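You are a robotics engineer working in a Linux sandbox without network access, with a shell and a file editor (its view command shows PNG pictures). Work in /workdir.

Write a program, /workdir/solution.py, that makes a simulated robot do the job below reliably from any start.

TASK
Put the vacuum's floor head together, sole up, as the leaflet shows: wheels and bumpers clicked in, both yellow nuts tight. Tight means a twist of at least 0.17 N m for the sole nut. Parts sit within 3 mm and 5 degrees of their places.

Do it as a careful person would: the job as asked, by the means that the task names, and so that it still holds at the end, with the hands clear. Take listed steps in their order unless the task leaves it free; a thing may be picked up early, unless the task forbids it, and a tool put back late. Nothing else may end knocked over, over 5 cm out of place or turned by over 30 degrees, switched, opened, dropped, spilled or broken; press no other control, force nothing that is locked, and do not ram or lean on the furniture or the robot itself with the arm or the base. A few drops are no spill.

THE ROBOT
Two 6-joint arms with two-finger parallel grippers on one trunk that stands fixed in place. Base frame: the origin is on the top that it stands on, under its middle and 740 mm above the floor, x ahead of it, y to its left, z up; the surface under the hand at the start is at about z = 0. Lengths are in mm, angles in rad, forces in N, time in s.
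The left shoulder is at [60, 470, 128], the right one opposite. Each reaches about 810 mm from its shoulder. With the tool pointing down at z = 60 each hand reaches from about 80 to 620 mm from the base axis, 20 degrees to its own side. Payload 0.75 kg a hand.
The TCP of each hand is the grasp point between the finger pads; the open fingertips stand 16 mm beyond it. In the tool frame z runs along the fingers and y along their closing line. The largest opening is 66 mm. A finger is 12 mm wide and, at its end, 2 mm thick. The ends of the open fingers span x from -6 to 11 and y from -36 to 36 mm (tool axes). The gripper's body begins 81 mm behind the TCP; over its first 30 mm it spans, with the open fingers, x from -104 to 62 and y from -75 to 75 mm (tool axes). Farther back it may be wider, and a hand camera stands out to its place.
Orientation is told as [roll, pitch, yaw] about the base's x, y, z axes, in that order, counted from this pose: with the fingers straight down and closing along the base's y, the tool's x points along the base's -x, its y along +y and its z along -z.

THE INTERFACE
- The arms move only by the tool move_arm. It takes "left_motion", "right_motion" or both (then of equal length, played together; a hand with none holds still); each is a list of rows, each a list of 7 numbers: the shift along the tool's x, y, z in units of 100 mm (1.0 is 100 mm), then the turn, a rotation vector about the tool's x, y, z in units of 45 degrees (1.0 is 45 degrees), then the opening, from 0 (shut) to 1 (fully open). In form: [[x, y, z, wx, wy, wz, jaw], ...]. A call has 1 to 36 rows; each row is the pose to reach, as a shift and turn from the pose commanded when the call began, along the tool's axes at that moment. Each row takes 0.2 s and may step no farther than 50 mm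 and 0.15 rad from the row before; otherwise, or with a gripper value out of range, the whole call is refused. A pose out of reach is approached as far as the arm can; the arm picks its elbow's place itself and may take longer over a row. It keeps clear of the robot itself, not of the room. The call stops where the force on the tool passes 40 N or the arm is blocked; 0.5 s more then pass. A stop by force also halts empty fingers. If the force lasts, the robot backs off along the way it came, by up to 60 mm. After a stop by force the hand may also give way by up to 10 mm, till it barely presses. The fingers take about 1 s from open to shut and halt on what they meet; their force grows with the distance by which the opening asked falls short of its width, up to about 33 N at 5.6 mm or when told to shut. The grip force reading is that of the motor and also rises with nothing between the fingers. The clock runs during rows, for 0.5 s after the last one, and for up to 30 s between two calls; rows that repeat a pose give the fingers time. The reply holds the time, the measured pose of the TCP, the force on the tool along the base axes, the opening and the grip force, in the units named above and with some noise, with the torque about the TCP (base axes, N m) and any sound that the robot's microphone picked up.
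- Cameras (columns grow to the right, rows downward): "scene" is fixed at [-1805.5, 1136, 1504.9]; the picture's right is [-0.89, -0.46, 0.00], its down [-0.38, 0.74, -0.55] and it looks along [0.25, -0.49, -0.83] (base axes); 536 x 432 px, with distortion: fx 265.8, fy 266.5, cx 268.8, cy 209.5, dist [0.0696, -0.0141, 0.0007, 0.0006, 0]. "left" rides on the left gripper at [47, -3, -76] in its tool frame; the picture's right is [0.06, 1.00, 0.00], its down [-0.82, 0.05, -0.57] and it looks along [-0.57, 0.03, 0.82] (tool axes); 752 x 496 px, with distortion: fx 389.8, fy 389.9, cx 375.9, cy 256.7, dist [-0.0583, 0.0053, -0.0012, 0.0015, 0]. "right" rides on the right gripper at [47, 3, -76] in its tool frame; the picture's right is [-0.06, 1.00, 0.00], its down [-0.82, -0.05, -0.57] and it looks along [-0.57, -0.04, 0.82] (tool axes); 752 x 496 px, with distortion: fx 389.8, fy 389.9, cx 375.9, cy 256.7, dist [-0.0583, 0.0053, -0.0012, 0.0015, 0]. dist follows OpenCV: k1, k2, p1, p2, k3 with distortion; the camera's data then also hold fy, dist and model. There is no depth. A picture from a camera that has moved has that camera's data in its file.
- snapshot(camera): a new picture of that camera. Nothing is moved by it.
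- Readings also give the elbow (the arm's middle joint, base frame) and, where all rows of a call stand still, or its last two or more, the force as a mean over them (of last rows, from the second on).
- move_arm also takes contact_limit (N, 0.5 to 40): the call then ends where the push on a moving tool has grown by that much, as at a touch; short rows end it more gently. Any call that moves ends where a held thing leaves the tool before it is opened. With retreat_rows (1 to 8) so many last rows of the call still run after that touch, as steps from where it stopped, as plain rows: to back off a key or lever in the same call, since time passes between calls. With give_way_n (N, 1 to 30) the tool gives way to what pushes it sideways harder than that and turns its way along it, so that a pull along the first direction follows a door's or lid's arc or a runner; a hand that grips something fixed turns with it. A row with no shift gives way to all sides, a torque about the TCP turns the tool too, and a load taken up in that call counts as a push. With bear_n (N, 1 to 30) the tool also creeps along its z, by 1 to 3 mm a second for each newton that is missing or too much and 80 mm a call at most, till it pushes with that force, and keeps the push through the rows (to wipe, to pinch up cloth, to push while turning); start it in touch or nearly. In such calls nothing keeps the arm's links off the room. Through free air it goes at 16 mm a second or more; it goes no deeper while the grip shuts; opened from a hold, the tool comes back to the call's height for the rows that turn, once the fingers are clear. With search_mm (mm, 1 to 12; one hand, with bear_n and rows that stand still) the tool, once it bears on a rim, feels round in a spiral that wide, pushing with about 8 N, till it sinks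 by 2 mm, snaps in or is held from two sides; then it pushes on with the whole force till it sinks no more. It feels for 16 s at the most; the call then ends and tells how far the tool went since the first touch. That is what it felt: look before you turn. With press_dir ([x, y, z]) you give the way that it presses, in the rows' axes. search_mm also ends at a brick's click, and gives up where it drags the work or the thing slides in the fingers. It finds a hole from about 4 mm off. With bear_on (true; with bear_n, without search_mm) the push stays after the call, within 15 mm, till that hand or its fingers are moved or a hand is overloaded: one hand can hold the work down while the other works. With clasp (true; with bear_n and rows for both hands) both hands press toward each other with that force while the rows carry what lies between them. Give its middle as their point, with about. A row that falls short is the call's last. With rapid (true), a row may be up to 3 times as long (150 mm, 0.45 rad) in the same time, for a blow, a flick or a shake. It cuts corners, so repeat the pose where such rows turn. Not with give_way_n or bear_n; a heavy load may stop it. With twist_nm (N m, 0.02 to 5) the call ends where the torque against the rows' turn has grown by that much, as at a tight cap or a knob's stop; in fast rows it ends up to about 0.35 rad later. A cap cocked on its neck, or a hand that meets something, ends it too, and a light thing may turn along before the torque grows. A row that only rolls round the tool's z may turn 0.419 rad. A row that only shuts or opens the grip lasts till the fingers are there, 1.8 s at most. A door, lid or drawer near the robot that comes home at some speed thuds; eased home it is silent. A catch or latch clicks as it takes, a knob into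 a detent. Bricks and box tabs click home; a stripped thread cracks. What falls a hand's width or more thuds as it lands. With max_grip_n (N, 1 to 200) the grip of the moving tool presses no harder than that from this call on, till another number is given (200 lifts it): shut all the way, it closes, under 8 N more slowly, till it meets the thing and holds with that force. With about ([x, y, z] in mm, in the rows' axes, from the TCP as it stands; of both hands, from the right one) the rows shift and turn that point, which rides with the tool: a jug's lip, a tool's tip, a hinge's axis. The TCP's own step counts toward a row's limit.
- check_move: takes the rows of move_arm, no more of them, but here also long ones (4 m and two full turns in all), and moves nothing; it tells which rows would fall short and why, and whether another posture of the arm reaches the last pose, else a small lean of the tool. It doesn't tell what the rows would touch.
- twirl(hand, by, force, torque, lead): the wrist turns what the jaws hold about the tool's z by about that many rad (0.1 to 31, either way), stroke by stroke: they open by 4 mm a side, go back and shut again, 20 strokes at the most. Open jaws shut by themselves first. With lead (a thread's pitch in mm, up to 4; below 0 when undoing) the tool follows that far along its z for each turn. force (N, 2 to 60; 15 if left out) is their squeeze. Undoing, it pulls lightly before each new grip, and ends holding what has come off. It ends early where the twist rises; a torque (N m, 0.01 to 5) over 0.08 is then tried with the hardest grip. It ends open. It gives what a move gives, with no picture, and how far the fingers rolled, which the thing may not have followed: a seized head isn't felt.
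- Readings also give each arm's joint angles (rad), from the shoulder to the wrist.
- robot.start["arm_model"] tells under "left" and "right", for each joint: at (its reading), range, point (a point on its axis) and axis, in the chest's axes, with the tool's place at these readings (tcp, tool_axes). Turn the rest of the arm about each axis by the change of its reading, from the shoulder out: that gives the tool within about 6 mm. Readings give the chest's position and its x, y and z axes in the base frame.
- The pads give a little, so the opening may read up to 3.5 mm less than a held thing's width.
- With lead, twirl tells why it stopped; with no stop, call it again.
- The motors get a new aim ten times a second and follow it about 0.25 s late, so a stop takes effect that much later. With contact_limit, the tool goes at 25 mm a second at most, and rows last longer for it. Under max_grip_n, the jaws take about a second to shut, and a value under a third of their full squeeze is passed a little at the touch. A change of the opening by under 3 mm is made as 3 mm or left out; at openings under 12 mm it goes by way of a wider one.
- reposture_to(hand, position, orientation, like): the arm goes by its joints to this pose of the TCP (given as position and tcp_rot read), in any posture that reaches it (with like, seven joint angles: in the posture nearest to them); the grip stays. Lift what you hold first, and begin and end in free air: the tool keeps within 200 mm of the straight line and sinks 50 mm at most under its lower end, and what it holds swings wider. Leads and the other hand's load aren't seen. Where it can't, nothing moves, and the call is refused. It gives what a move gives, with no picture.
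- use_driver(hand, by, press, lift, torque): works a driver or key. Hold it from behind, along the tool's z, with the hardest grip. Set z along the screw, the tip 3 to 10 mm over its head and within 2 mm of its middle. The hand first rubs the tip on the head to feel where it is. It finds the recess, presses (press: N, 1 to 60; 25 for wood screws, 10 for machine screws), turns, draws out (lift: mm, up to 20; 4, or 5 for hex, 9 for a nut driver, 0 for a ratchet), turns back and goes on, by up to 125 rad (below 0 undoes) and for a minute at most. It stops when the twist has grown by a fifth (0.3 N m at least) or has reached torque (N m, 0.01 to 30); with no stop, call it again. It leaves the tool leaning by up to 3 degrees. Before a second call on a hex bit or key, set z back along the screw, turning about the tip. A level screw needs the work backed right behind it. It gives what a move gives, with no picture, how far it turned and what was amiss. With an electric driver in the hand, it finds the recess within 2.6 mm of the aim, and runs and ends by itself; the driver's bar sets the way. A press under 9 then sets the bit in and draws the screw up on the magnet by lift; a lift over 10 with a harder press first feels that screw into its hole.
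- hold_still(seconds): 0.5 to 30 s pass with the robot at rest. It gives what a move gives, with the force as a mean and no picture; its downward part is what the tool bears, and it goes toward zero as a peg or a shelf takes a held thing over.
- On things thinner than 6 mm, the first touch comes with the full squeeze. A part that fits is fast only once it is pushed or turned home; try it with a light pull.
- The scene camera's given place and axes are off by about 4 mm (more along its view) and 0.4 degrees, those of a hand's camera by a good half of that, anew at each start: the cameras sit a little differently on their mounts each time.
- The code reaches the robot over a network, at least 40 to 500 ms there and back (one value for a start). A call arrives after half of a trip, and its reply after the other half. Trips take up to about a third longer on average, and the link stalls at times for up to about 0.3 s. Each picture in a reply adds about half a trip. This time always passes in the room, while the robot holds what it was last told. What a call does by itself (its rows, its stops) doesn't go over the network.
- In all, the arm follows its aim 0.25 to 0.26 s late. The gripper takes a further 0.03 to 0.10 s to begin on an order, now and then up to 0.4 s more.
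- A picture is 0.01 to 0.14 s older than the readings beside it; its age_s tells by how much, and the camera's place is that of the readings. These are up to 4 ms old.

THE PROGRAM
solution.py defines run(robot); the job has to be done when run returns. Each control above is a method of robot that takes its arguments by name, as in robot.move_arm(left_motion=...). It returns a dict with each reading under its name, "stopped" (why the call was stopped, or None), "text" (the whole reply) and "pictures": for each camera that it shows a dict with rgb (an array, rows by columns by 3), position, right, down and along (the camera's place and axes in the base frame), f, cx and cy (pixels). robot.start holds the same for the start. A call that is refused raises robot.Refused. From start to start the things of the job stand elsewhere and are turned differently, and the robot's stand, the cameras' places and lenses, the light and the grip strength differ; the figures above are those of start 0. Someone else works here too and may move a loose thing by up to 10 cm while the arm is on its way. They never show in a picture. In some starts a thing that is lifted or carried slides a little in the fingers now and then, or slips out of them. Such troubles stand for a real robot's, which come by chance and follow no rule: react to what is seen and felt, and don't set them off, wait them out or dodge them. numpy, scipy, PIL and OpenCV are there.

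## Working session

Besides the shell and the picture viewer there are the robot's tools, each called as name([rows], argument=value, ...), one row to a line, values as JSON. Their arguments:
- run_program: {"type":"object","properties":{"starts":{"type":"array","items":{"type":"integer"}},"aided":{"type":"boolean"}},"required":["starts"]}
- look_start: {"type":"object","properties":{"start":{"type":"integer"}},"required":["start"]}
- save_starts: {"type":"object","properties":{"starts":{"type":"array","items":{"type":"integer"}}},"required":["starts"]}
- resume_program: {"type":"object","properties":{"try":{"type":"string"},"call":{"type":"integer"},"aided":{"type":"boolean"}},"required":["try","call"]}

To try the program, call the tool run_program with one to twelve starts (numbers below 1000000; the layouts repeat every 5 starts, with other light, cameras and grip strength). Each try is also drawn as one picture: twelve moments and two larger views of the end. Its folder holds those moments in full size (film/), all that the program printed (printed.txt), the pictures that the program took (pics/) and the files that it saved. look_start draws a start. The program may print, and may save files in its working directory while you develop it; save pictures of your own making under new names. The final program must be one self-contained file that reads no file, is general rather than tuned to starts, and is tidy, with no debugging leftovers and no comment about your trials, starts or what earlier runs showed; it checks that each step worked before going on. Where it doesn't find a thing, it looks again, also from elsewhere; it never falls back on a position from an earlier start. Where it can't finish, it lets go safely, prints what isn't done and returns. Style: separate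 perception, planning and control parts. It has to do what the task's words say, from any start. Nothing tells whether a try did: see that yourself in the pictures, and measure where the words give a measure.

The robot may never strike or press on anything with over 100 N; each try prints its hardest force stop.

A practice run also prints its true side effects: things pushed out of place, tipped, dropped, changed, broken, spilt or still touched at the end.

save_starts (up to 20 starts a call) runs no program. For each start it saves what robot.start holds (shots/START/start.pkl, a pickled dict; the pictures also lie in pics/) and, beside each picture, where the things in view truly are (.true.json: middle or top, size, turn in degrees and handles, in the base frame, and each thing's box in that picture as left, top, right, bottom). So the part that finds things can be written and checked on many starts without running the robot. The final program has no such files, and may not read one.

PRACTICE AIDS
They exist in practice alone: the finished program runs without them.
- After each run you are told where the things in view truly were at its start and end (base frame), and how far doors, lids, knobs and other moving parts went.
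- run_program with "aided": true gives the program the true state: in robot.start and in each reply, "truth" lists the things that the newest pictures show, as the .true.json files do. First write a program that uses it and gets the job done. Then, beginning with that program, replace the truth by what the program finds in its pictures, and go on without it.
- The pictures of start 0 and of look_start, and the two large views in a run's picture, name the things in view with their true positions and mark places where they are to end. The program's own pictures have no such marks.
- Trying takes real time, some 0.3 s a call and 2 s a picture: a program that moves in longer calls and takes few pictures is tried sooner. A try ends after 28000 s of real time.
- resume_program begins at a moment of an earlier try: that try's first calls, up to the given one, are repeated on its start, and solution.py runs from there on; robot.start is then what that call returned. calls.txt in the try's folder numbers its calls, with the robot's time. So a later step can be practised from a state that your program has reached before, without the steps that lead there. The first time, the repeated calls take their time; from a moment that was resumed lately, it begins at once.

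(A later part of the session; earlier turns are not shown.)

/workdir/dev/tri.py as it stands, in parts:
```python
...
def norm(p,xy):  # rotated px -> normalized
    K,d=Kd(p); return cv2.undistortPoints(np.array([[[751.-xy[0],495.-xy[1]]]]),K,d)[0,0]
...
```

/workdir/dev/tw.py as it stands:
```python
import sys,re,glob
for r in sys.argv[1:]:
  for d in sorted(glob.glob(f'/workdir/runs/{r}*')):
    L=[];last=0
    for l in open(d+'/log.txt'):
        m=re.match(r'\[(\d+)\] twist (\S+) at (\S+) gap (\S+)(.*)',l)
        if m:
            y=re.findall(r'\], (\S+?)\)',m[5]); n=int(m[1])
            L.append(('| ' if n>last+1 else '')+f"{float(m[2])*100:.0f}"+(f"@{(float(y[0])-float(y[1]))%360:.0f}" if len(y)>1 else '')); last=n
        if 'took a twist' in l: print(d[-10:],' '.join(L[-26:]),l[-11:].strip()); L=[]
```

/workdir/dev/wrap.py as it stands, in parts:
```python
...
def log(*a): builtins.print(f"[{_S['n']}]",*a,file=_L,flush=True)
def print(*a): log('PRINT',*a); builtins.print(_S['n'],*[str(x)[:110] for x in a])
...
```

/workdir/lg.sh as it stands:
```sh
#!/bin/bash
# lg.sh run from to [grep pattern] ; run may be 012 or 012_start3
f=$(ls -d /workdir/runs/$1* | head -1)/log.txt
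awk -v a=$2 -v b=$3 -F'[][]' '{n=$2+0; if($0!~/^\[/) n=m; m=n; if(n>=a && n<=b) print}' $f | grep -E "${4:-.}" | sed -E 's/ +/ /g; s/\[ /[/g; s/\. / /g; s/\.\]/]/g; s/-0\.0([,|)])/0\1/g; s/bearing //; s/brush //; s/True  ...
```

run_program(starts=[4,5,6,7,8,9], aided=true)

```text
start 4: the program ran to its end; ended at 1396 s after 805 calls; force stops 0; side effects: none; picture: runs/024_start4/film.png
truly, at the start (base frame, mm): floor head shell middle [205.0, 9.0, 18.0], turned -81.0 degrees; brush roll middle [146.0, 236.0, 26.0], turned 5.0 degrees; sole plate middle [124.0, -244.0, 19.0], turned 3.0 degrees; rubber bumper middle [249.0, 325.0, 16.0], turned -85.0 degrees; floor head leaflet middle [440.0, 55.0, 133.0], turned -86.0 degrees; brush roll tray middle [142.0, 281.0, 15.0], turned -85.0 degrees; sole plate tray middle [125.0, -263.0, 11.0], turned -87.0 degrees; yellow tea towel middle [454.0, 401.0, 28.0], its own corners [[438.0, 371.0, 1.0], [396.0, 317.0, 8.0], [480.0, 339.0, 1.0], [473.0, 569.0, 1.0]], 21% lying open; orange t-shirt middle [424.0, -354.0, 35.0], its own corners (two of the hem, then the upper outer ends) [[322.0, -374.0, 2.0], [415.0, -390.0, 2.0], [498.0, -423.0, 3.0], [388.0, -259.0, 1.0]], the middle of its top edge [527.0, -322.0, 9.0], 23% lying open
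truly, at the end (base frame, mm): floor head shell middle [194.0, 2.0, 18.0], turned -87.0 degrees; bearing block middle [165.0, -107.0, 19.0], turned 93.0 degrees; bearing block middle [152.0, 107.0, 19.0], turned -87.0 degrees; brush roll middle [158.0, 1.0, 22.0], turned -86.0 degrees; sole plate middle [182.0, 3.0, 31.0], turned -88.0 degrees; rear wheel middle [217.0, 113.0, 25.0], turned -87.0 degrees; rear wheel middle [229.0, -105.0, 25.0], turned 93.0 degrees; sole nut middle [220.0, 56.0, 32.0], turned 79.0 degrees; rubber bumper middle [126.0, -107.0, 20.0], turned -86.0 degrees; sole nut middle [226.0, -48.0, 32.0], turned 18.0 degrees; rubber bumper middle [114.0, 103.0, 20.0], turned -86.0 degrees; brush roll tray middle [142.0, 282.0, 15.0], turned -85.0 degrees; sole plate tray middle [124.0, -263.0, 11.0], turned -87.0 degrees; orange t-shirt middle [424.0, -354.0, 35.0], its own corners (two of the hem, then the upper outer ends) [[322.0, -374.0, 2.0], [415.0, -390.0, 2.0], [498.0, -423.0, 3.0], [388.0, -259.0, 1.0]], the middle of its top edge [527.0, -322.0, 9.0], 23% lying open; yellow tea towel middle [454.0, 401.0, 28.0], its own corners [[438.0, 371.0, 1.0], [396.0, 317.0, 8.0], [480.0, 339.0, 1.0], [473.0, 569.0, 1.0]], 21% lying open; floor head leaflet middle [440.0, 55.0, 133.0], turned -86.0 degrees
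571 The nut took a twist of 0.27 N m.
793 The nut took a twist of 0.28 N m.
805 Not done: []

start 5: the program ran to its end; ended at 1539 s after 765 calls; force stops 0; side effects: none; picture: runs/024_start5/film.png
truly, at the start (base frame, mm): floor head shell middle [162.0, -5.0, 18.0], turned -88.0 degrees; brush roll middle [141.0, 234.0, 26.0], turned 3.0 degrees; sole plate middle [164.0, -252.0, 19.0], turned 0.0 degrees; floor head leaflet middle [464.0, 52.0, 133.0], turned -85.0 degrees; yellow tea towel middle [454.0, 400.0, 28.0], its own corners [[438.0, 371.0, 1.0], [396.0, 317.0, 8.0], [480.0, 339.0, 1.0], [473.0, 569.0, 1.0]], 21% lying open; sole plate tray middle [164.0, -271.0, 11.0], turned -90.0 degrees; orange t-shirt middle [424.0, -354.0, 35.0], its own corners (two of the hem, then the upper outer ends) [[322.0, -375.0, 2.0], [415.0, -391.0, 2.0], [498.0, -423.0, 3.0], [387.0, -259.0, 1.0]], the middle of its top edge [527.0, -322.0, 9.0], 23% lying open; brush roll tray middle [139.0, 278.0, 15.0], turned -87.0 degrees
truly, at the end (base frame, mm): floor head shell middle [147.0, -6.0, 18.0], turned -90.0 degrees; bearing block middle [112.0, -112.0, 19.0], turned 90.0 degrees; brush roll middle [112.0, -6.0, 22.0], turned -90.0 degrees; sole plate middle [134.0, -5.0, 31.0], turned -90.0 degrees; rear wheel middle [177.0, 103.0, 25.0], turned -90.0 degrees; rear wheel middle [176.0, -115.0, 25.0], turned 90.0 degrees; sole nut middle [177.0, 46.0, 32.0], turned 19.0 degrees; rubber bumper middle [73.0, -110.0, 20.0], turned -91.0 degrees; sole nut middle [176.0, -58.0, 32.0], turned 35.0 degrees; rubber bumper middle [74.0, 100.0, 20.0], turned -91.0 degrees; sole plate tray middle [164.0, -271.0, 11.0], turned -90.0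 degrees; brush roll tray middle [138.0, 279.0, 15.0], turned -87.0 degrees; orange t-shirt middle [424.0, -354.0, 35.0], its own corners (two of the hem, then the upper outer ends) [[322.0, -375.0, 2.0], [415.0, -391.0, 2.0], [498.0, -423.0, 3.0], [387.0, -259.0, 1.0]], the middle of its top edge [527.0, -322.0, 9.0], 23% lying open; yellow tea towel middle [454.0, 400.0, 28.0], its own corners [[438.0, 371.0, 1.0], [396.0, 317.0, 8.0], [480.0, 339.0, 1.0], [473.0, 569.0, 1.0]], 21% lying open; floor head leaflet middle [464.0, 52.0, 133.0], turned -85.0 degrees
550 The nut took a twist of 0.20 N m.
753 The nut took a twist of 0.22 N m.
765 Not done: []

start 6: the program ran to its end; ended at 1301 s after 726 calls; force stops 0; side effects: none; picture: runs/024_start6/film.png
truly, at the start (base frame, mm): floor head shell middle [171.0, 28.0, 18.0], turned -96.0 degrees; brush roll middle [142.0, 233.0, 26.0], turned 1.0 degrees; sole plate middle [137.0, -230.0, 19.0], turned 7.0 degrees; rubber bumper middle [250.0, 315.0, 16.0], turned -89.0 degrees; floor head leaflet middle [447.0, 14.0, 133.0], turned -94.0 degrees; yellow tea towel middle [454.0, 400.0, 28.0], its own corners [[438.0, 371.0, 1.0], [396.0, 317.0, 8.0], [480.0, 339.0, 1.0], [473.0, 569.0, 1.0]], 21% lying open; sole plate tray middle [139.0, -248.0, 11.0], turned -83.0 degrees; brush roll tray middle [140.0, 278.0, 15.0], turned -89.0 degrees; orange t-shirt middle [424.0, -354.0, 35.0], its own corners (two of the hem, then the upper outer ends) [[322.0, -375.0, 2.0], [415.0, -391.0, 2.0], [498.0, -423.0, 3.0], [387.0, -259.0, 1.0]], the middle of its top edge [527.0, -322.0, 9.0], 23% lying open
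truly, at the end (base frame, mm): floor head shell middle [153.0, 27.0, 18.0], turned -100.0 degrees; bearing block middle [98.0, -72.0, 19.0], turned 80.0 degrees; brush roll middle [118.0, 34.0, 22.0], turned -101.0 degrees; sole plate middle [141.0, 31.0, 31.0], turned -101.0 degrees; rear wheel middle [202.0, 129.0, 25.0], turned -100.0 degrees; rear wheel middle [163.0, -85.0, 25.0], turned 80.0 degrees; sole nut middle [192.0, 73.0, 32.0], turned 4.0 degrees; rubber bumper middle [62.0, -63.0, 20.0], turned -100.0 degrees; sole nut middle [173.0, -29.0, 32.0], turned 43.0 degrees; brush roll tray middle [140.0, 278.0, 15.0], turned -89.0 degrees; sole plate tray middle [139.0, -248.0, 11.0], turned -83.0 degrees; orange t-shirt middle [424.0, -354.0, 35.0], its own corners (two of the hem, then the upper outer ends) [[322.0, -375.0, 2.0], [415.0, -391.0, 2.0], [498.0, -423.0, 3.0], [387.0, -259.0, 1.0]], the middle of its top edge [527.0, -322.0, 9.0], 23% lying open; yellow tea towel middle [454.0, 400.0, 28.0], its own corners [[438.0, 371.0, 1.0], [396.0, 317.0, 8.0], [480.0, 339.0, 1.0], [473.0, 569.0, 1.0]], 21% lying open; floor head leaflet middle [447.0, 14.0, 133.0], turned -94.0 degrees
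513 The nut took a twist of 0.30 N m.
714 The nut took a twist of 0.29 N m.
726 Not done: []

start 7: the program ran to its end; ended at 1313 s after 801 calls; force stops 0; side effects: none; picture: runs/024_start7/film.png
truly, at the start (base frame, mm): floor head shell middle [167.0, 7.0, 18.0], turned -97.0 degrees; brush roll middle [134.0, 233.0, 26.0], turned 2.0 degrees; sole plate middle [170.0, -249.0, 19.0], turned -3.0 degrees; floor head leaflet middle [470.0, 64.0, 133.0], turned -90.0 degrees; yellow tea towel middle [454.0, 401.0, 28.0], its own corners [[438.0, 371.0, 1.0], [396.0, 317.0, 8.0], [480.0, 339.0, 1.0], [473.0, 569.0, 1.0]], 21% lying open; sole plate tray middle [169.0, -267.0, 11.0], turned -93.0 degrees; orange t-shirt middle [424.0, -354.0, 35.0], its own corners (two of the hem, then the upper outer ends) [[322.0, -374.0, 2.0], [415.0, -390.0, 2.0], [498.0, -423.0, 3.0], [388.0, -259.0, 1.0]], the middle of its top edge [527.0, -322.0, 9.0], 23% lying open; brush roll tray middle [133.0, 278.0, 15.0], turned -88.0 degrees
truly, at the end (base frame, mm): floor head shell middle [152.0, 11.0, 18.0], turned -100.0 degrees; brush roll middle [117.0, 19.0, 22.0], turned -101.0 degrees; sole plate middle [140.0, 14.0, 31.0], turned -101.0 degrees; rear wheel middle [201.0, 113.0, 25.0], turned -100.0 degrees; rear wheel middle [161.0, -101.0, 25.0], turned 80.0 degrees; sole nut middle [172.0, -45.0, 32.0], turned 27.0 degrees; sole nut middle [190.0, 57.0, 32.0], turned 14.0 degrees; rubber bumper middle [99.0, 128.0, 20.0], turned -100.0 degrees; sole plate tray middle [169.0, -267.0, 11.0], turned -93.0 degrees; brush roll tray middle [132.0, 278.0, 15.0], turned -88.0 degrees; orange t-shirt middle [424.0, -354.0, 35.0],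 its own corners (two of the hem, then the upper outer ends) [[322.0, -374.0, 2.0], [415.0, -390.0, 2.0], [498.0, -423.0, 3.0], [388.0, -259.0, 1.0]], the middle of its top edge [527.0, -322.0, 9.0], 23% lying open; yellow tea towel middle [454.0, 401.0, 28.0], its own corners [[438.0, 371.0, 1.0], [396.0, 317.0, 8.0], [480.0, 339.0, 1.0], [473.0, 569.0, 1.0]], 21% lying open; floor head leaflet middle [470.0, 64.0, 133.0], turned -90.0 degrees
129 Trying again, as something is in the way of the left hand.
372 Trying again, as the nut has been moved.
582 The nut took a twist of 0.25 N m.
789 The nut took a twist of 0.27 N m.
801 Not done: []

start 8: the program ran to its end; ended at 230 s after 104 calls; force stops 0; side effects: none; picture: runs/024_start8/film.png
truly, at the start (base frame, mm): floor head shell middle [206.0, 28.0, 18.0], turned -103.0 degrees; brush roll middle [128.0, 235.0, 26.0], turned -2.0 degrees; sole plate middle [157.0, -242.0, 19.0], turned -7.0 degrees; floor head leaflet middle [447.0, 3.0, 133.0], turned -87.0 degrees; yellow tea towel middle [454.0, 400.0, 28.0], its own corners [[438.0, 371.0, 1.0], [396.0, 317.0, 8.0], [480.0, 339.0, 1.0], [473.0, 569.0, 1.0]], 21% lying open; sole plate tray middle [154.0, -260.0, 11.0], turned -97.0 degrees; brush roll tray middle [129.0, 280.0, 15.0], turned -92.0 degrees; orange t-shirt middle [424.0, -354.0, 35.0], its own corners (two of the hem, then the upper outer ends) [[322.0, -375.0, 2.0], [415.0, -391.0, 2.0], [498.0, -423.0, 3.0], [387.0, -259.0, 1.0]], the middle of its top edge [527.0, -322.0, 9.0], 23% lying open
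truly, at the end (base frame, mm): floor head shell middle [206.0, 29.0, 18.0], turned -103.0 degrees; bearing block middle [195.0, 141.0, 19.0], turned -103.0 degrees; brush roll middle [128.0, 235.0, 26.0], turned -2.0 degrees; sole plate middle [157.0, -242.0, 19.0], turned -7.0 degrees; rear wheel middle [174.0, 318.0, 26.0], turned -92.0 degrees; sole nut middle [205.0, -335.0, 11.0], turned 83.0 degrees; rubber bumper middle [240.0, 312.0, 16.0], turned -92.0 degrees; sole plate tray middle [154.0, -260.0, 11.0], turned -97.0 degrees; brush roll tray middle [129.0, 280.0, 15.0], turned -92.0 degrees; orange t-shirt middle [424.0, -354.0, 35.0], its own corners (two of the hem, then the upper outer ends) [[322.0, -375.0, 2.0], [415.0, -391.0, 2.0], [498.0, -423.0, 3.0], [387.0, -259.0, 1.0]], the middle of its top edge [527.0, -322.0, 9.0], 23% lying open; yellow tea towel middle [454.0, 400.0, 28.0], its own corners [[438.0, 371.0, 1.0], [396.0, 317.0, 8.0], [480.0, 339.0, 1.0], [473.0, 569.0, 1.0]], 21% lying open; floor head leaflet middle [447.0, 3.0, 133.0], turned -87.0 degrees
72 Trying again, as neither hand gets there.
76 Trying again, as neither hand gets there.
79 Trying again, as neither hand gets there.
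82 Trying again, as neither hand gets there.
85 Trying again, as neither hand gets there.
88 Trying again, as neither hand gets there.
91 Trying again, as neither hand gets there.
94 Trying again, as neither hand gets there.
97 Trying again, as neither hand gets there.
100 Trying again, as neither hand gets there.
104 Not done: ['bearing block', 'brush roll', 'wheel', 'wheel', 'bumper', 'bumper', 'sole plate', 'nut', 'nut']

start 9: the program ran to its end; ended at 1373 s after 817 calls; force stops 0; side effects: none; picture: runs/024_start9/film.png
truly, at the start (base frame, mm): floor head shell middle [205.0, 9.0, 18.0], turned -81.0 degrees; brush roll middle [146.0, 236.0, 26.0], turned 5.0 degrees; sole plate middle [124.0, -244.0, 19.0], turned 3.0 degrees; rubber bumper middle [249.0, 325.0, 16.0], turned -85.0 degrees; floor head leaflet middle [440.0, 55.0, 133.0], turned -86.0 degrees; yellow tea towel middle [454.0, 401.0, 28.0], its own corners [[438.0, 371.0, 1.0], [396.0, 317.0, 8.0], [480.0, 339.0, 1.0], [473.0, 569.0, 1.0]], 21% lying open; brush roll tray middle [142.0, 281.0, 15.0], turned -85.0 degrees; sole plate tray middle [125.0, -263.0, 11.0], turned -87.0 degrees; orange t-shirt middle [424.0, -354.0, 35.0], its own corners (two of the hem, then the upper outer ends) [[322.0, -374.0, 2.0], [415.0, -390.0, 2.0], [498.0, -423.0, 3.0], [388.0, -259.0, 1.0]], the middle of its top edge [527.0, -322.0, 9.0], 23% lying open
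truly, at the end (base frame, mm): floor head shell middle [198.0, 5.0, 18.0], turned -86.0 degrees; bearing block middle [171.0, -105.0, 19.0], turned 95.0 degrees; bearing block middle [154.0, 109.0, 19.0], turned -86.0 degrees; brush roll middle [163.0, 3.0, 22.0], turned -85.0 degrees; sole plate middle [185.0, 5.0, 31.0], turned -86.0 degrees; rear wheel middle [219.0, 116.0, 25.0], turned -86.0 degrees; rear wheel middle [236.0, -101.0, 25.0], turned 94.0 degrees; sole nut middle [223.0, 59.0, 32.0], turned 47.0 degrees; rubber bumper middle [133.0, -105.0, 20.0], turned -85.0 degrees; sole nut middle [231.0, -44.0, 32.0], turned 4.0 degrees; rubber bumper middle [116.0, 104.0, 20.0], turned -86.0 degrees; brush roll tray middle [142.0, 281.0, 15.0], turned -85.0 degrees; sole plate tray middle [124.0, -263.0, 11.0], turned -87.0 degrees; orange t-shirt middle [424.0, -354.0, 35.0], its own corners (two of the hem, then the upper outer ends) [[322.0, -374.0, 2.0], [415.0, -390.0, 2.0], [498.0, -423.0, 3.0], [388.0, -259.0, 1.0]], the middle of its top edge [527.0, -322.0, 9.0], 23% lying open; yellow tea towel middle [454.0, 401.0, 28.0], its own corners [[438.0, 371.0, 1.0], [396.0, 317.0, 8.0], [480.0, 339.0, 1.0], [473.0, 569.0, 1.0]], 21% lying open; floor head leaflet middle [440.0, 55.0, 133.0], turned -86.0 degrees
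585 The nut took a twist of 0.28 N m.
805 The nut took a twist of 0.30 N m.
817 Not done: []
```

```bash
cd /workdir; ./lg.sh 024_start8 24 76 'discover (bearing|wheel)|track bearing|options|check|PRINT|choose' 220; ./lg.sh 024_start7 104 140 . 170 | grep -v 'track \(wheel\|bumper\|sole\|nut\|block\)'
```

```text
[27] track block False [-0.01, 0.07] (377.9,-193.7,5.6|0.6,-2.7,107.9) d [0 0 0 0 0 0]
[36] discover block [0.15, 0.11, 0.23, 0.28, 0.35, 0.24] [] 0.4s
[36] discover wheel [0.95, 0.56, 0.82, 0.83, 0.79, 0.52, 0.47] ['(112.7,322.0,26.2|-0.1,-0.5,87.2)', '(177.8,319.6,25.9|0.0,-0.1,87.8)'] 0.9s
[39] discover block [0.13, 0.15, 0.16, 0.26, 0.15, 0.18] [] 0.5s
[42] discover block [1.17, 1.13, 1.15, 0.2, 1.05, 1.13] ['(38.2,339.3,3.5|0,-0.1,83.4)'] 1.4s
[42] options [0.44 0.78 0.9 2.01 3.92 6.57]
[44] choose left 0.44 (-7.1,0.0,32.6|180.0,-8.0,0.0) (-107.0,0.0,4.0|0.0,0.0,180.0) seat
[47] track block [1.34, 1.36] (38.8,338.7,4.7|-0.1,0.3,83.3) d [-0.9 -0.81 1.35 -0.12 0.43 -0.11]
[50] track block [1.2, 1.21] (38.6,338.8,4.1|0,0.1,83.1) d [-0.07 0.09 -0.7 -0.05 0.09 -0.29]
[55] track block [1.46, 1.47] (2.0,-0.1,34.8|-179.8,-7.7,0.2) d [-0.05 -0.15 -0.3 0.25 -0.34 0.1 ]
[58] track block [1.26, 1.27] (2.0,0,34.9|-179.8,-7.7,0.2) d [-0.01 -0.01 -0.12 0 -0.07 0.01]
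[67] track block [1.31, 1.33] (2.0,0,34.9|-179.9,-7.8,0.2) d [0.06 -0.04 0.01 -0.06 0.1 -0.05]
[72] track block [1.42, 1.44] (-106.6,-0.2,4.2|0.1,-0.6,179.9) d [-0.84 -0.34 0.17 -0.35 0 0.05]
[72] options []
[72] PRINT Trying again, as neither hand gets there.
[76] options []
[76] PRINT Trying again, as neither hand gets there.
[104] move l 21 t=235 [140.2 235 68.4] F [-0 -1 -4] Tz -0.03 gap 66.0 0.1 
[105] track roll [1.46, 1.48] (135.8,232.8,25.4|0.1,-0.3,1.4) d [0.61 -0.09 0.94 -0.21 -0.01 0.22]
[106] move l 6 t=238 [139.9 235.7 57.3] F [2 -1 -4] Tz 0.06 gap 43.0 0.1 
[107] move l 8 t=240 [138.7 234.4 36.5] F [-1 -2 -1] Tz -0.02 gap 43.0 0.1 
[108] track roll [1.41, 1.42] (135.8,232.8,25.5|0.1,-0.3,1.4) d [0.14 0.17 0.21 -0.09 -0.04 0.08]
[109] move l 4 t=242 [139.1 233.6 36.5] F [3 -8 0] Tz -0.03 gap 43.0 0.1 
[109] nudge [0.04 -0.31 0.52 -0.09 -0.48 0.04] -> [0.04 -0.3 0.51 -0.11 -0.19 0.09]
[110] move l 4 t=243 [138.4 234.9 36.7] F [-1 -2 -0] Tz -0.05 gap 43.0 0.1 
[110] nudge [0.04 -0.3 0.51 -0.11 -0.19 0.09] -> [0.05 0.05 0.13 -0.1 -0.08 0.09]
[111] move l 2 t=244 [138.4 234.9 36.7] F [0 -2 0] Tz 0.02 gap 29.8 24.0 
[112] move l 9 t=247 [138.7 234.7 65.3] F [-0 -1 -4] Tz -0.02 gap 29.8 23.3 
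[114] move l 26 t=253 [132.6 13.9 57.9] F [1 -7 -0] Tz 0.03 gap 29.8 24.0 
[115] track shell [1.09, 1.1] (133.7,14.8,0.0|0.2,0.1,-97.5) d [-0.77 0.46 -0.28 0.08 0.1 -0.12]
[115] track roll [1.54, 1.54] (2.5,0.1,13.2|179.5,0,180.0) d [0.19 -0.58 0.07 -0.62 -0.08 -0.01]
[116] move l 6 t=256 [134.2 14.8 49.7] F [0 -3 -0] Tz -0.02 gap 29.8 24.5 
[117] track shell [1.1, 1.1] (133.8,14.8,0.0|0.2,0.1,-97.5) d [0.03 0.28 -0.23 -0.01 -0.01 -0.01]
[117] track roll [1.57, 1.57] (2.5,0.0,13.2|179.5,0.0,180.0) d [0 -0.01 0 -0.06 -0.03 -0.01]
[118] move l 4 t=259 [134 14 48.3] F [1 -11 -0] Tz -0.04 gap 29.8 24.6 
[118] nudge [-0.05 -0.23 0.56 -0.03 -0.94 -0.25] -> [-0.06 -0.14 0.26 0.08 -0.23 -0.19]
[119] move l 4 t=260 [132.7 14.7 47.9] F [2 -11 -2] Tz -0.01 gap 29.8 24.3 
[119] nudge [-0.06 -0.14 0.26 0.08 -0.23 -0.19] -> [0.12 -0.02 -0.04 0.05 -0.01 -0.04]
[120] move l 4 t=262 [133.1 13 49.2] F [2 -12 1] Tz 0.0 gap 29.8 23.7 
[120] nudge [0.12 -0.02 -0.04 0.05 -0.01 -0.04] -> [0.12 -0.01 0.16 -0.04 0.1 -0.03]
[121] move l 4 t=263 [133.1 14.8 47.9] F [-1 5 -3] Tz 0.04 gap 29.8 24.2 
[121] nudge [0.12 -0.01 0.16 -0.04 0.1 -0.03] -> [0.12 -0.02 -0.03 -0.15 -0.02 0.25]
[122] move l 4 t=264 [133.2 14.1 48.5] F [-1 3 -3] Tz 0.03 gap 29.8 23.7 
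[122] nudge [0.12 -0.02 -0.03 -0.15 -0.02 0.25] -> [0.02 -0.02 0.08 0.05 -0.01 0.07]
[123] move l 4 t=266 [134.2 14.9 47.7] F [-1 8 -5] Tz 0.06 gap 29.8 24.2 
[123] nudge [0.02 -0.02 0.08 0.05 -0.01 0.07] -> [-0.06 -0.03 -0.12 0.05 0 0.07]
[124] move l 4 t=267 [134.4 13.1 49.6] F [2 -10 1] Tz -0.01 gap 29.8 24.2 
[124] nudge [-0.06 -0.03 -0.12 0.05 0 0.07] -> [-0.05 -0.01 0.26 -0.04 -0 0.09]
[125] move l 4 t=268 [134.3 13.8 49 ] F [2 -12 1] Tz 0.01 gap 29.8 23.8 
[125] nudge [-0.05 -0.01 0.26 -0.04 -0 0.09] -> [-0.05 -0.01 0.13 -0.13 0.01 0.06]
[126] move l 4 t=270 [133.4 15.7 47.2] F [-0 2 -3] Tz 0.07 gap 29.8 23.9 
[126] nudge [-0.05 -0.01 0.13 -0.13 0.01 0.06] -> [-0.05 -0.01 -0.26 0.14 0.1 0.08]
[127] move l 4 t=271 [134 15.5 47.4] F [0 -2 -2] Tz -0.01 gap 29.8 23.6 
[127] nudge [-0.05 -0.01 -0.26 0.14 0.1 0.08] -> [-0.05 -0.01 -0.25 -0.04 0.09 -0.16]
[128] move l 4 t=273 [133.6 13.6 48.8] F [3 -11 1] Tz 0.07 gap 29.8 23.6 
[128] nudge [-0.05 -0.01 -0.25 -0.04 0.09 -0.16] -> [0.01 0.08 0.06 -0.03 0.13 -0.15]
[129] move l 4 t=274 [133.4 16.7 45.5] F [-0 7 -5] Tz -0.01 gap 29.8 24.2 
[129] nudge [0.01 0.08 0.06 -0.03 0.13 -0.15] -> [0.01 -0.11 -0.45 -0.14 0.14 -0.17]
[129] PRINT Trying again, as something is in the way of the left hand.
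[130] move l 10 t=277 [133.8 16 83.2] F [2 -14 2] Tz 0.02 gap 29.8 23.6 
[132] move l 17 t=281 [229.7 322.1 166 ] F [-1 1 -6] Tz 0.01 gap 29.8 23.6 
[134] move r 14 t=284 [149 -22.2 182.9] F [-0 -5 -4] Tz 0.05 gap 66.0 0.1 
[135] track shell [1.13, 1.13] (133.9,14.7,0.0|0.2,0.1,-97.4) d [0.53 -0.35 0.12 -0.11 -0.13 0.06]
[135] track shell [1.13, 1.13] (133.7,14.7,0.0|0.2,0.1,-97.4) d [0 -0.03 0.04 -0.03 -0.01 -0 ]
[135] options [0 0.59]
[137] move r 14 t=289 [227.4 -318.9 169.4] F [2 0 -0] Tz 0.02 gap 66.0 0.1 
[138] choose left 0.0 (2.5,0,13.2|-180.0,0,180.0) (0.0,0.0,22.0|0.0,0.0,0.0) seat
[140] move l 18 t=294 [131.7 15.6 56.8] F [2 -7 -0] Tz 0.0 gap 29.8 23.9 
```

```bash
cd /workdir; python3 dev/tw.py 024 | cut -c1-12,60-; for s in 4 5 6 7 9; do echo $s $(grep DIP runs/024_start$s/log.txt | awk '{print $3}' | uniq -c | tr '\n' ' ') $(grep END runs/024_start$s/log.txt) $(grep heard runs/024_start$s/log.txt | sed -E 's/.*F \[.* +(-?[0-9]+)\.\].*heard:/\1/'); done
```

```text
024_start4 || 18@215 19@221 21@226 26@232 26@237 | 31@241 25@241 14@242 12@242 11@242 | 34@246 28@249 28@250 23@250 14@250 | 25@250 33@251 35@255 29@255 0.27 N m.
024_start4 506 | 4@350 4@35 8@80 | 8@125 31@164 | 21@165 20@165 28@165 25@169 27@174 | 33@178 37@183 35@184 26@184 20@184 | 36@184 39@189 36@194 0.28 N m.
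024_start5 |97 7@142 | 15@185 31@226 | 15@226 11@226 28@227 34@230 22@232 | 20@233 24@233 16@233 16@234 32@234 | 23@234 21@234 23@235 11@235 30@235 0.20 N m.
024_start5 |97 10@143 | 9@187 22@227 | 23@232 28@237 29@243 26@247 24@247 | 23@248 17@248 21@248 30@248 26@250 | 24@250 16@250 11@250 26@250 21@251 0.22 N m.
024_start6 |@189 | 7@323 | 3@98 | 5@143 3@187 10@232 | 4@277 1@322 4@7 | -0@52 5@97 11@141 | 18@185 | 25@186 25@191 28@197 28@202 31@208 | 35@212 39@217 0.30 N m.
024_start6 | 6@347 | 5@31 6@76 11@121 | 7@166 11@211 6@255 | 9@301 8@345 3@30 | 9@75 8@120 11@165 | 14@209 31@244 | 32@245 28@246 31@246 38@252 39@255 0.29 N m.
024_start7 |93 10@138 | 15@181 29@220 | 24@221 28@223 32@229 32@230 30@230 | 26@229 15@230 33@230 30@231 32@231 | 23@231 25@232 29@232 34@232 33@232 0.25 N m.
024_start7 |1@99 12@145 | 14@188 26@232 | 31@232 34@237 33@241 33@243 32@243 | 23@243 14@244 23@244 34@244 34@245 | 18@245 12@245 22@245 34@246 35@246 0.27 N m.
024_start9 |5@352 | 7@37 4@82 6@127 | 3@172 7@217 7@262 | 9@306 10@351 10@36 | 7@80 5@124 11@169 | 14@212 33@255 | 11@255 31@256 32@261 38@266 36@271 0.28 N m.
024_start9 50 14@181 | 23@185 28@191 28@197 34@203 33@208 | 34@212 34@212 27@213 25@213 27@213 | 34@216 37@218 28@218 28@218 20@218 | 40@220 38@225 31@227 0.30 N m.
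4 2 bearing 1 brush 2 wheel 2 bumper 1 sole 3 nut [805] END real 2067s cpu 162s 25 snap 20 snap 21 snap 21 snap
5 2 bearing 1 brush 2 wheel 2 bumper 1 sole 2 nut [765] END real 2228s cpu 167s 15 snap 13 snap 22 snap 18 snap
6 2 bearing 1 brush 2 wheel 3 bumper 1 sole 2 nut [726] END real 1924s cpu 175s 15 snap 14 snap 15 snap 19 snap
7 2 bearing 1 brush 2 wheel 3 bumper 1 sole 2 nut [801] END real 1947s cpu 187s 21 snap 26 snap 26 snap 13 snap
9 2 bearing 1 brush 2 wheel 6 bumper 1 sole 2 nut [817] END real 2063s cpu 175s 16 snap 23 snap 16 snap 17 snap
```

```bash
cd /workdir; cat > dev/sm.py <<'E'
# sm.py RUN : jumps, low merits, prints, final truth misfit per start
import sys,re,glob,pickle,numpy as np
for d in sorted(glob.glob(f'/workdir/runs/{sys.argv[1]}*'),key=lambda d:int(d.split('start')[1])):
    L=open(d+'/log.txt').read().split('\n'); out=[]; on=False; dips={}
    for l in L:
        on|='=== FIT' in l
        m=re.match(r'\[(\d+)\] +track (.+?) (True|False) \[(.*?)\] \((.*?)\) d \[(.*)\]',l)
        if m and on:
            x=np.array(m[6].split(),float); k=m[2].split()[-1]
            if k in('wheel','roll'): x[3]=0
            if np.linalg.norm(x[:3])>(5 if k=='shell' else 3) or np.linalg.norm(x[3:])>4: out.append(f"{m[1]}:{k} {np.linalg.norm(x[:3]):.0f}mm {np.linalg.norm(x[3:]):.0f}d")
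        m=re.match(r'\[\d+\] DIP (\S+ )?(\S+) (left|right)',l)
        if m: dips[m[2]]=dips.get(m[2],0)+1
        m=re.match(r'\[(\d+)\].*heard: (.*)',l)
        if m and m[2].strip()!='snap': out.append(f'{m[1]}:HEARD {m[2][:30]}')
    print(d.split('start')[1],'dips',*dips.values(),'snaps',sum('heard: snap' in l for l in L),'|','; '.join(out[:14]))
E
python3 dev/sm.py 023; python3 dev/sm.py 024; grep -h "discover" runs/02[234]*/log.txt | grep "'(" | sed -E 's/ +/ /g; s/\|[^)]*\)/)/g' | grep -E "block|wheel" | cut -c1-150
```

```text
1 dips 2 1 3 2 1 2 snaps 4 | 309:bumper 30mm 2d; 398:nut 0mm 5d
3 dips 2 1 2 3 1 2 snaps 4 | 
4 dips 2 1 2 2 1 3 snaps 4 | 129:roll 4mm 1d
5 dips 2 1 2 2 1 2 snaps 4 | 57:block 4mm 1d
6 dips 2 1 2 3 1 2 snaps 4 | 
7 dips 2 1 2 3 1 2 snaps 4 | 372:nut 100mm 1d
8 dips 1 snaps 0 | 
9 dips 2 1 2 6 1 2 snaps 4 | 
[44] discover wheel [0.92, 0.86, 0.77, 0.89, 0.93, 0.25, 0.47] ['(174.0,318.8,26.0)', '(108.9,317.0,25.7)'] 1.0s
[52] discover bearing block [1.05, 1.05, 0.89, 1.04, 0.99, 0.18, 0.13, 0.26, 0.97] ['(35.8,330.3,3.3)', '(37.1,285.4,3.5)'] 0.7s
[34] discover bearing block [1.14, 0.14, 0.08, 1.13, 0.2, 0.17, 0.17, 1.03, 0.4] ['(42.7,331.3,3.5)'] 0.7s
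[34] discover wheel [1.09, 1.05, 0.94, 0.96, 0.9, 0.86] ['(118.4,317.5,26.1)', '(183.9,318.8,25.8)'] 0.8s
[40] discover bearing block [1.21, 1.09, 0.24, 1.13, 0.05, 0.09] ['(43.6,285.6,3.9)'] 0.5s
[32] discover bearing block [1.1, 0.33, 1.07, 0.36, 0.16, 1.01, 0.16, 0.21, 0.28] ['(38.4,340.7,3.3)', '(37.0,296.0,3.5)'] 0.7s
[32] discover wheel [0.43, 0.43, 0.89, 0.94, 0.5, 0.91, 0.94, 0.91, 0.29] ['(178.1,320.6,25.7)', '(112.8,322.7,26.0)'] 1.1s
[36] discover bearing block [0.09, 0.2, 0.08, 0.2, 0.46, 0.39, 1.2, 0.57, 0.32] ['(37.6,329.4,3.6)'] 1.8s
[36] discover wheel [1.06, 1.05, 0.5, 0.91, 0.93, 0.53] ['(114.0,320.0,25.7)', '(179.4,325.1,25.4)'] 1.9s
[42] discover bearing block [0.24, 0.09, 0.29, 0.98, 1.19, 1.19] ['(41.3,285.4,4.1)'] 0.9s
[36] discover bearing block [1.22, 0.11, 0.1, 1.21, 0.51, 0.1, 0.28, 0.17, 0.17] ['(39.1,329.2,3.6)'] 1.5s
[36] discover wheel [1.32, 1.3, 1.18, 1.15, 1.12, 0.84, 0.4] ['(115.3,317.1,25.8)', '(180.8,319.9,26.1)'] 2.3s
[42] discover bearing block [1.23, 0.23, 0.05, 1.1, 0.29, 1.17] ['(41.9,284.5,3.9)'] 0.5s
[36] discover wheel [1.22, 1.15, 1.06, 1.2, 0.6, 1.19] ['(119.0,317.2,25.9)', '(183.8,318.5,25.7)'] 1.7s
[42] discover bearing block [1.35, 1.23, 1.3, 0.06, 0.59, 1.17, 0.23, 0.18, 1.18] ['(42.7,330.9,3.3)', '(43.8,285.7,3.6)'] 0.8s
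[36] discover bearing block [0.21, 0.27, 0.08, 0.31, 0.34, 0.33, 0.29, 1.11, 0.33] ['(33.7,330.1,3.4)'] 0.7s
[36] discover wheel [1.12, 1.09, 0.93, 0.23, 0.88, 0.83] ['(109.3,317.2,25.8)', '(174.6,319.1,25.8)'] 0.9s
[42] discover bearing block [0.21, 0.26, 0.12, 1.27, 1.13, 1.22] ['(37.4,285.3,3.8)'] 0.5s
[19] discover bearing block [0.71, 0.61, 0.66, 0.37, 0.55, 0.41, 0.15, 0.12, 0.2] ['(377.5,-193.2,5.6)'] 0.6s
[36] discover wheel [0.95, 0.56, 0.82, 0.83, 0.79, 0.52, 0.47] ['(112.7,322.0,26.2)', '(177.8,319.6,25.9)'] 0.9s
[42] discover bearing block [1.17, 1.13, 1.15, 0.2, 1.05, 1.13] ['(38.2,339.3,3.5)'] 1.4s
[36] discover bearing block [0.09, 0.29, 0.09, 1.14, 0.16, 0.22, 0.43, 1.13, 0.26] ['(36.3,330.4,3.6)'] 0.7s
[36] discover wheel [1.02, 0.94, 0.75, 0.95, 0.96, 0.53, 0.5] ['(112.7,320.8,25.8)', '(177.6,325.5,26.1)'] 1.5s
[42] discover bearing block [1.16, 1.18, 0.2, 0.26, 0.25, 0.52] ['(40.4,285.6,4.0)'] 0.5s
```

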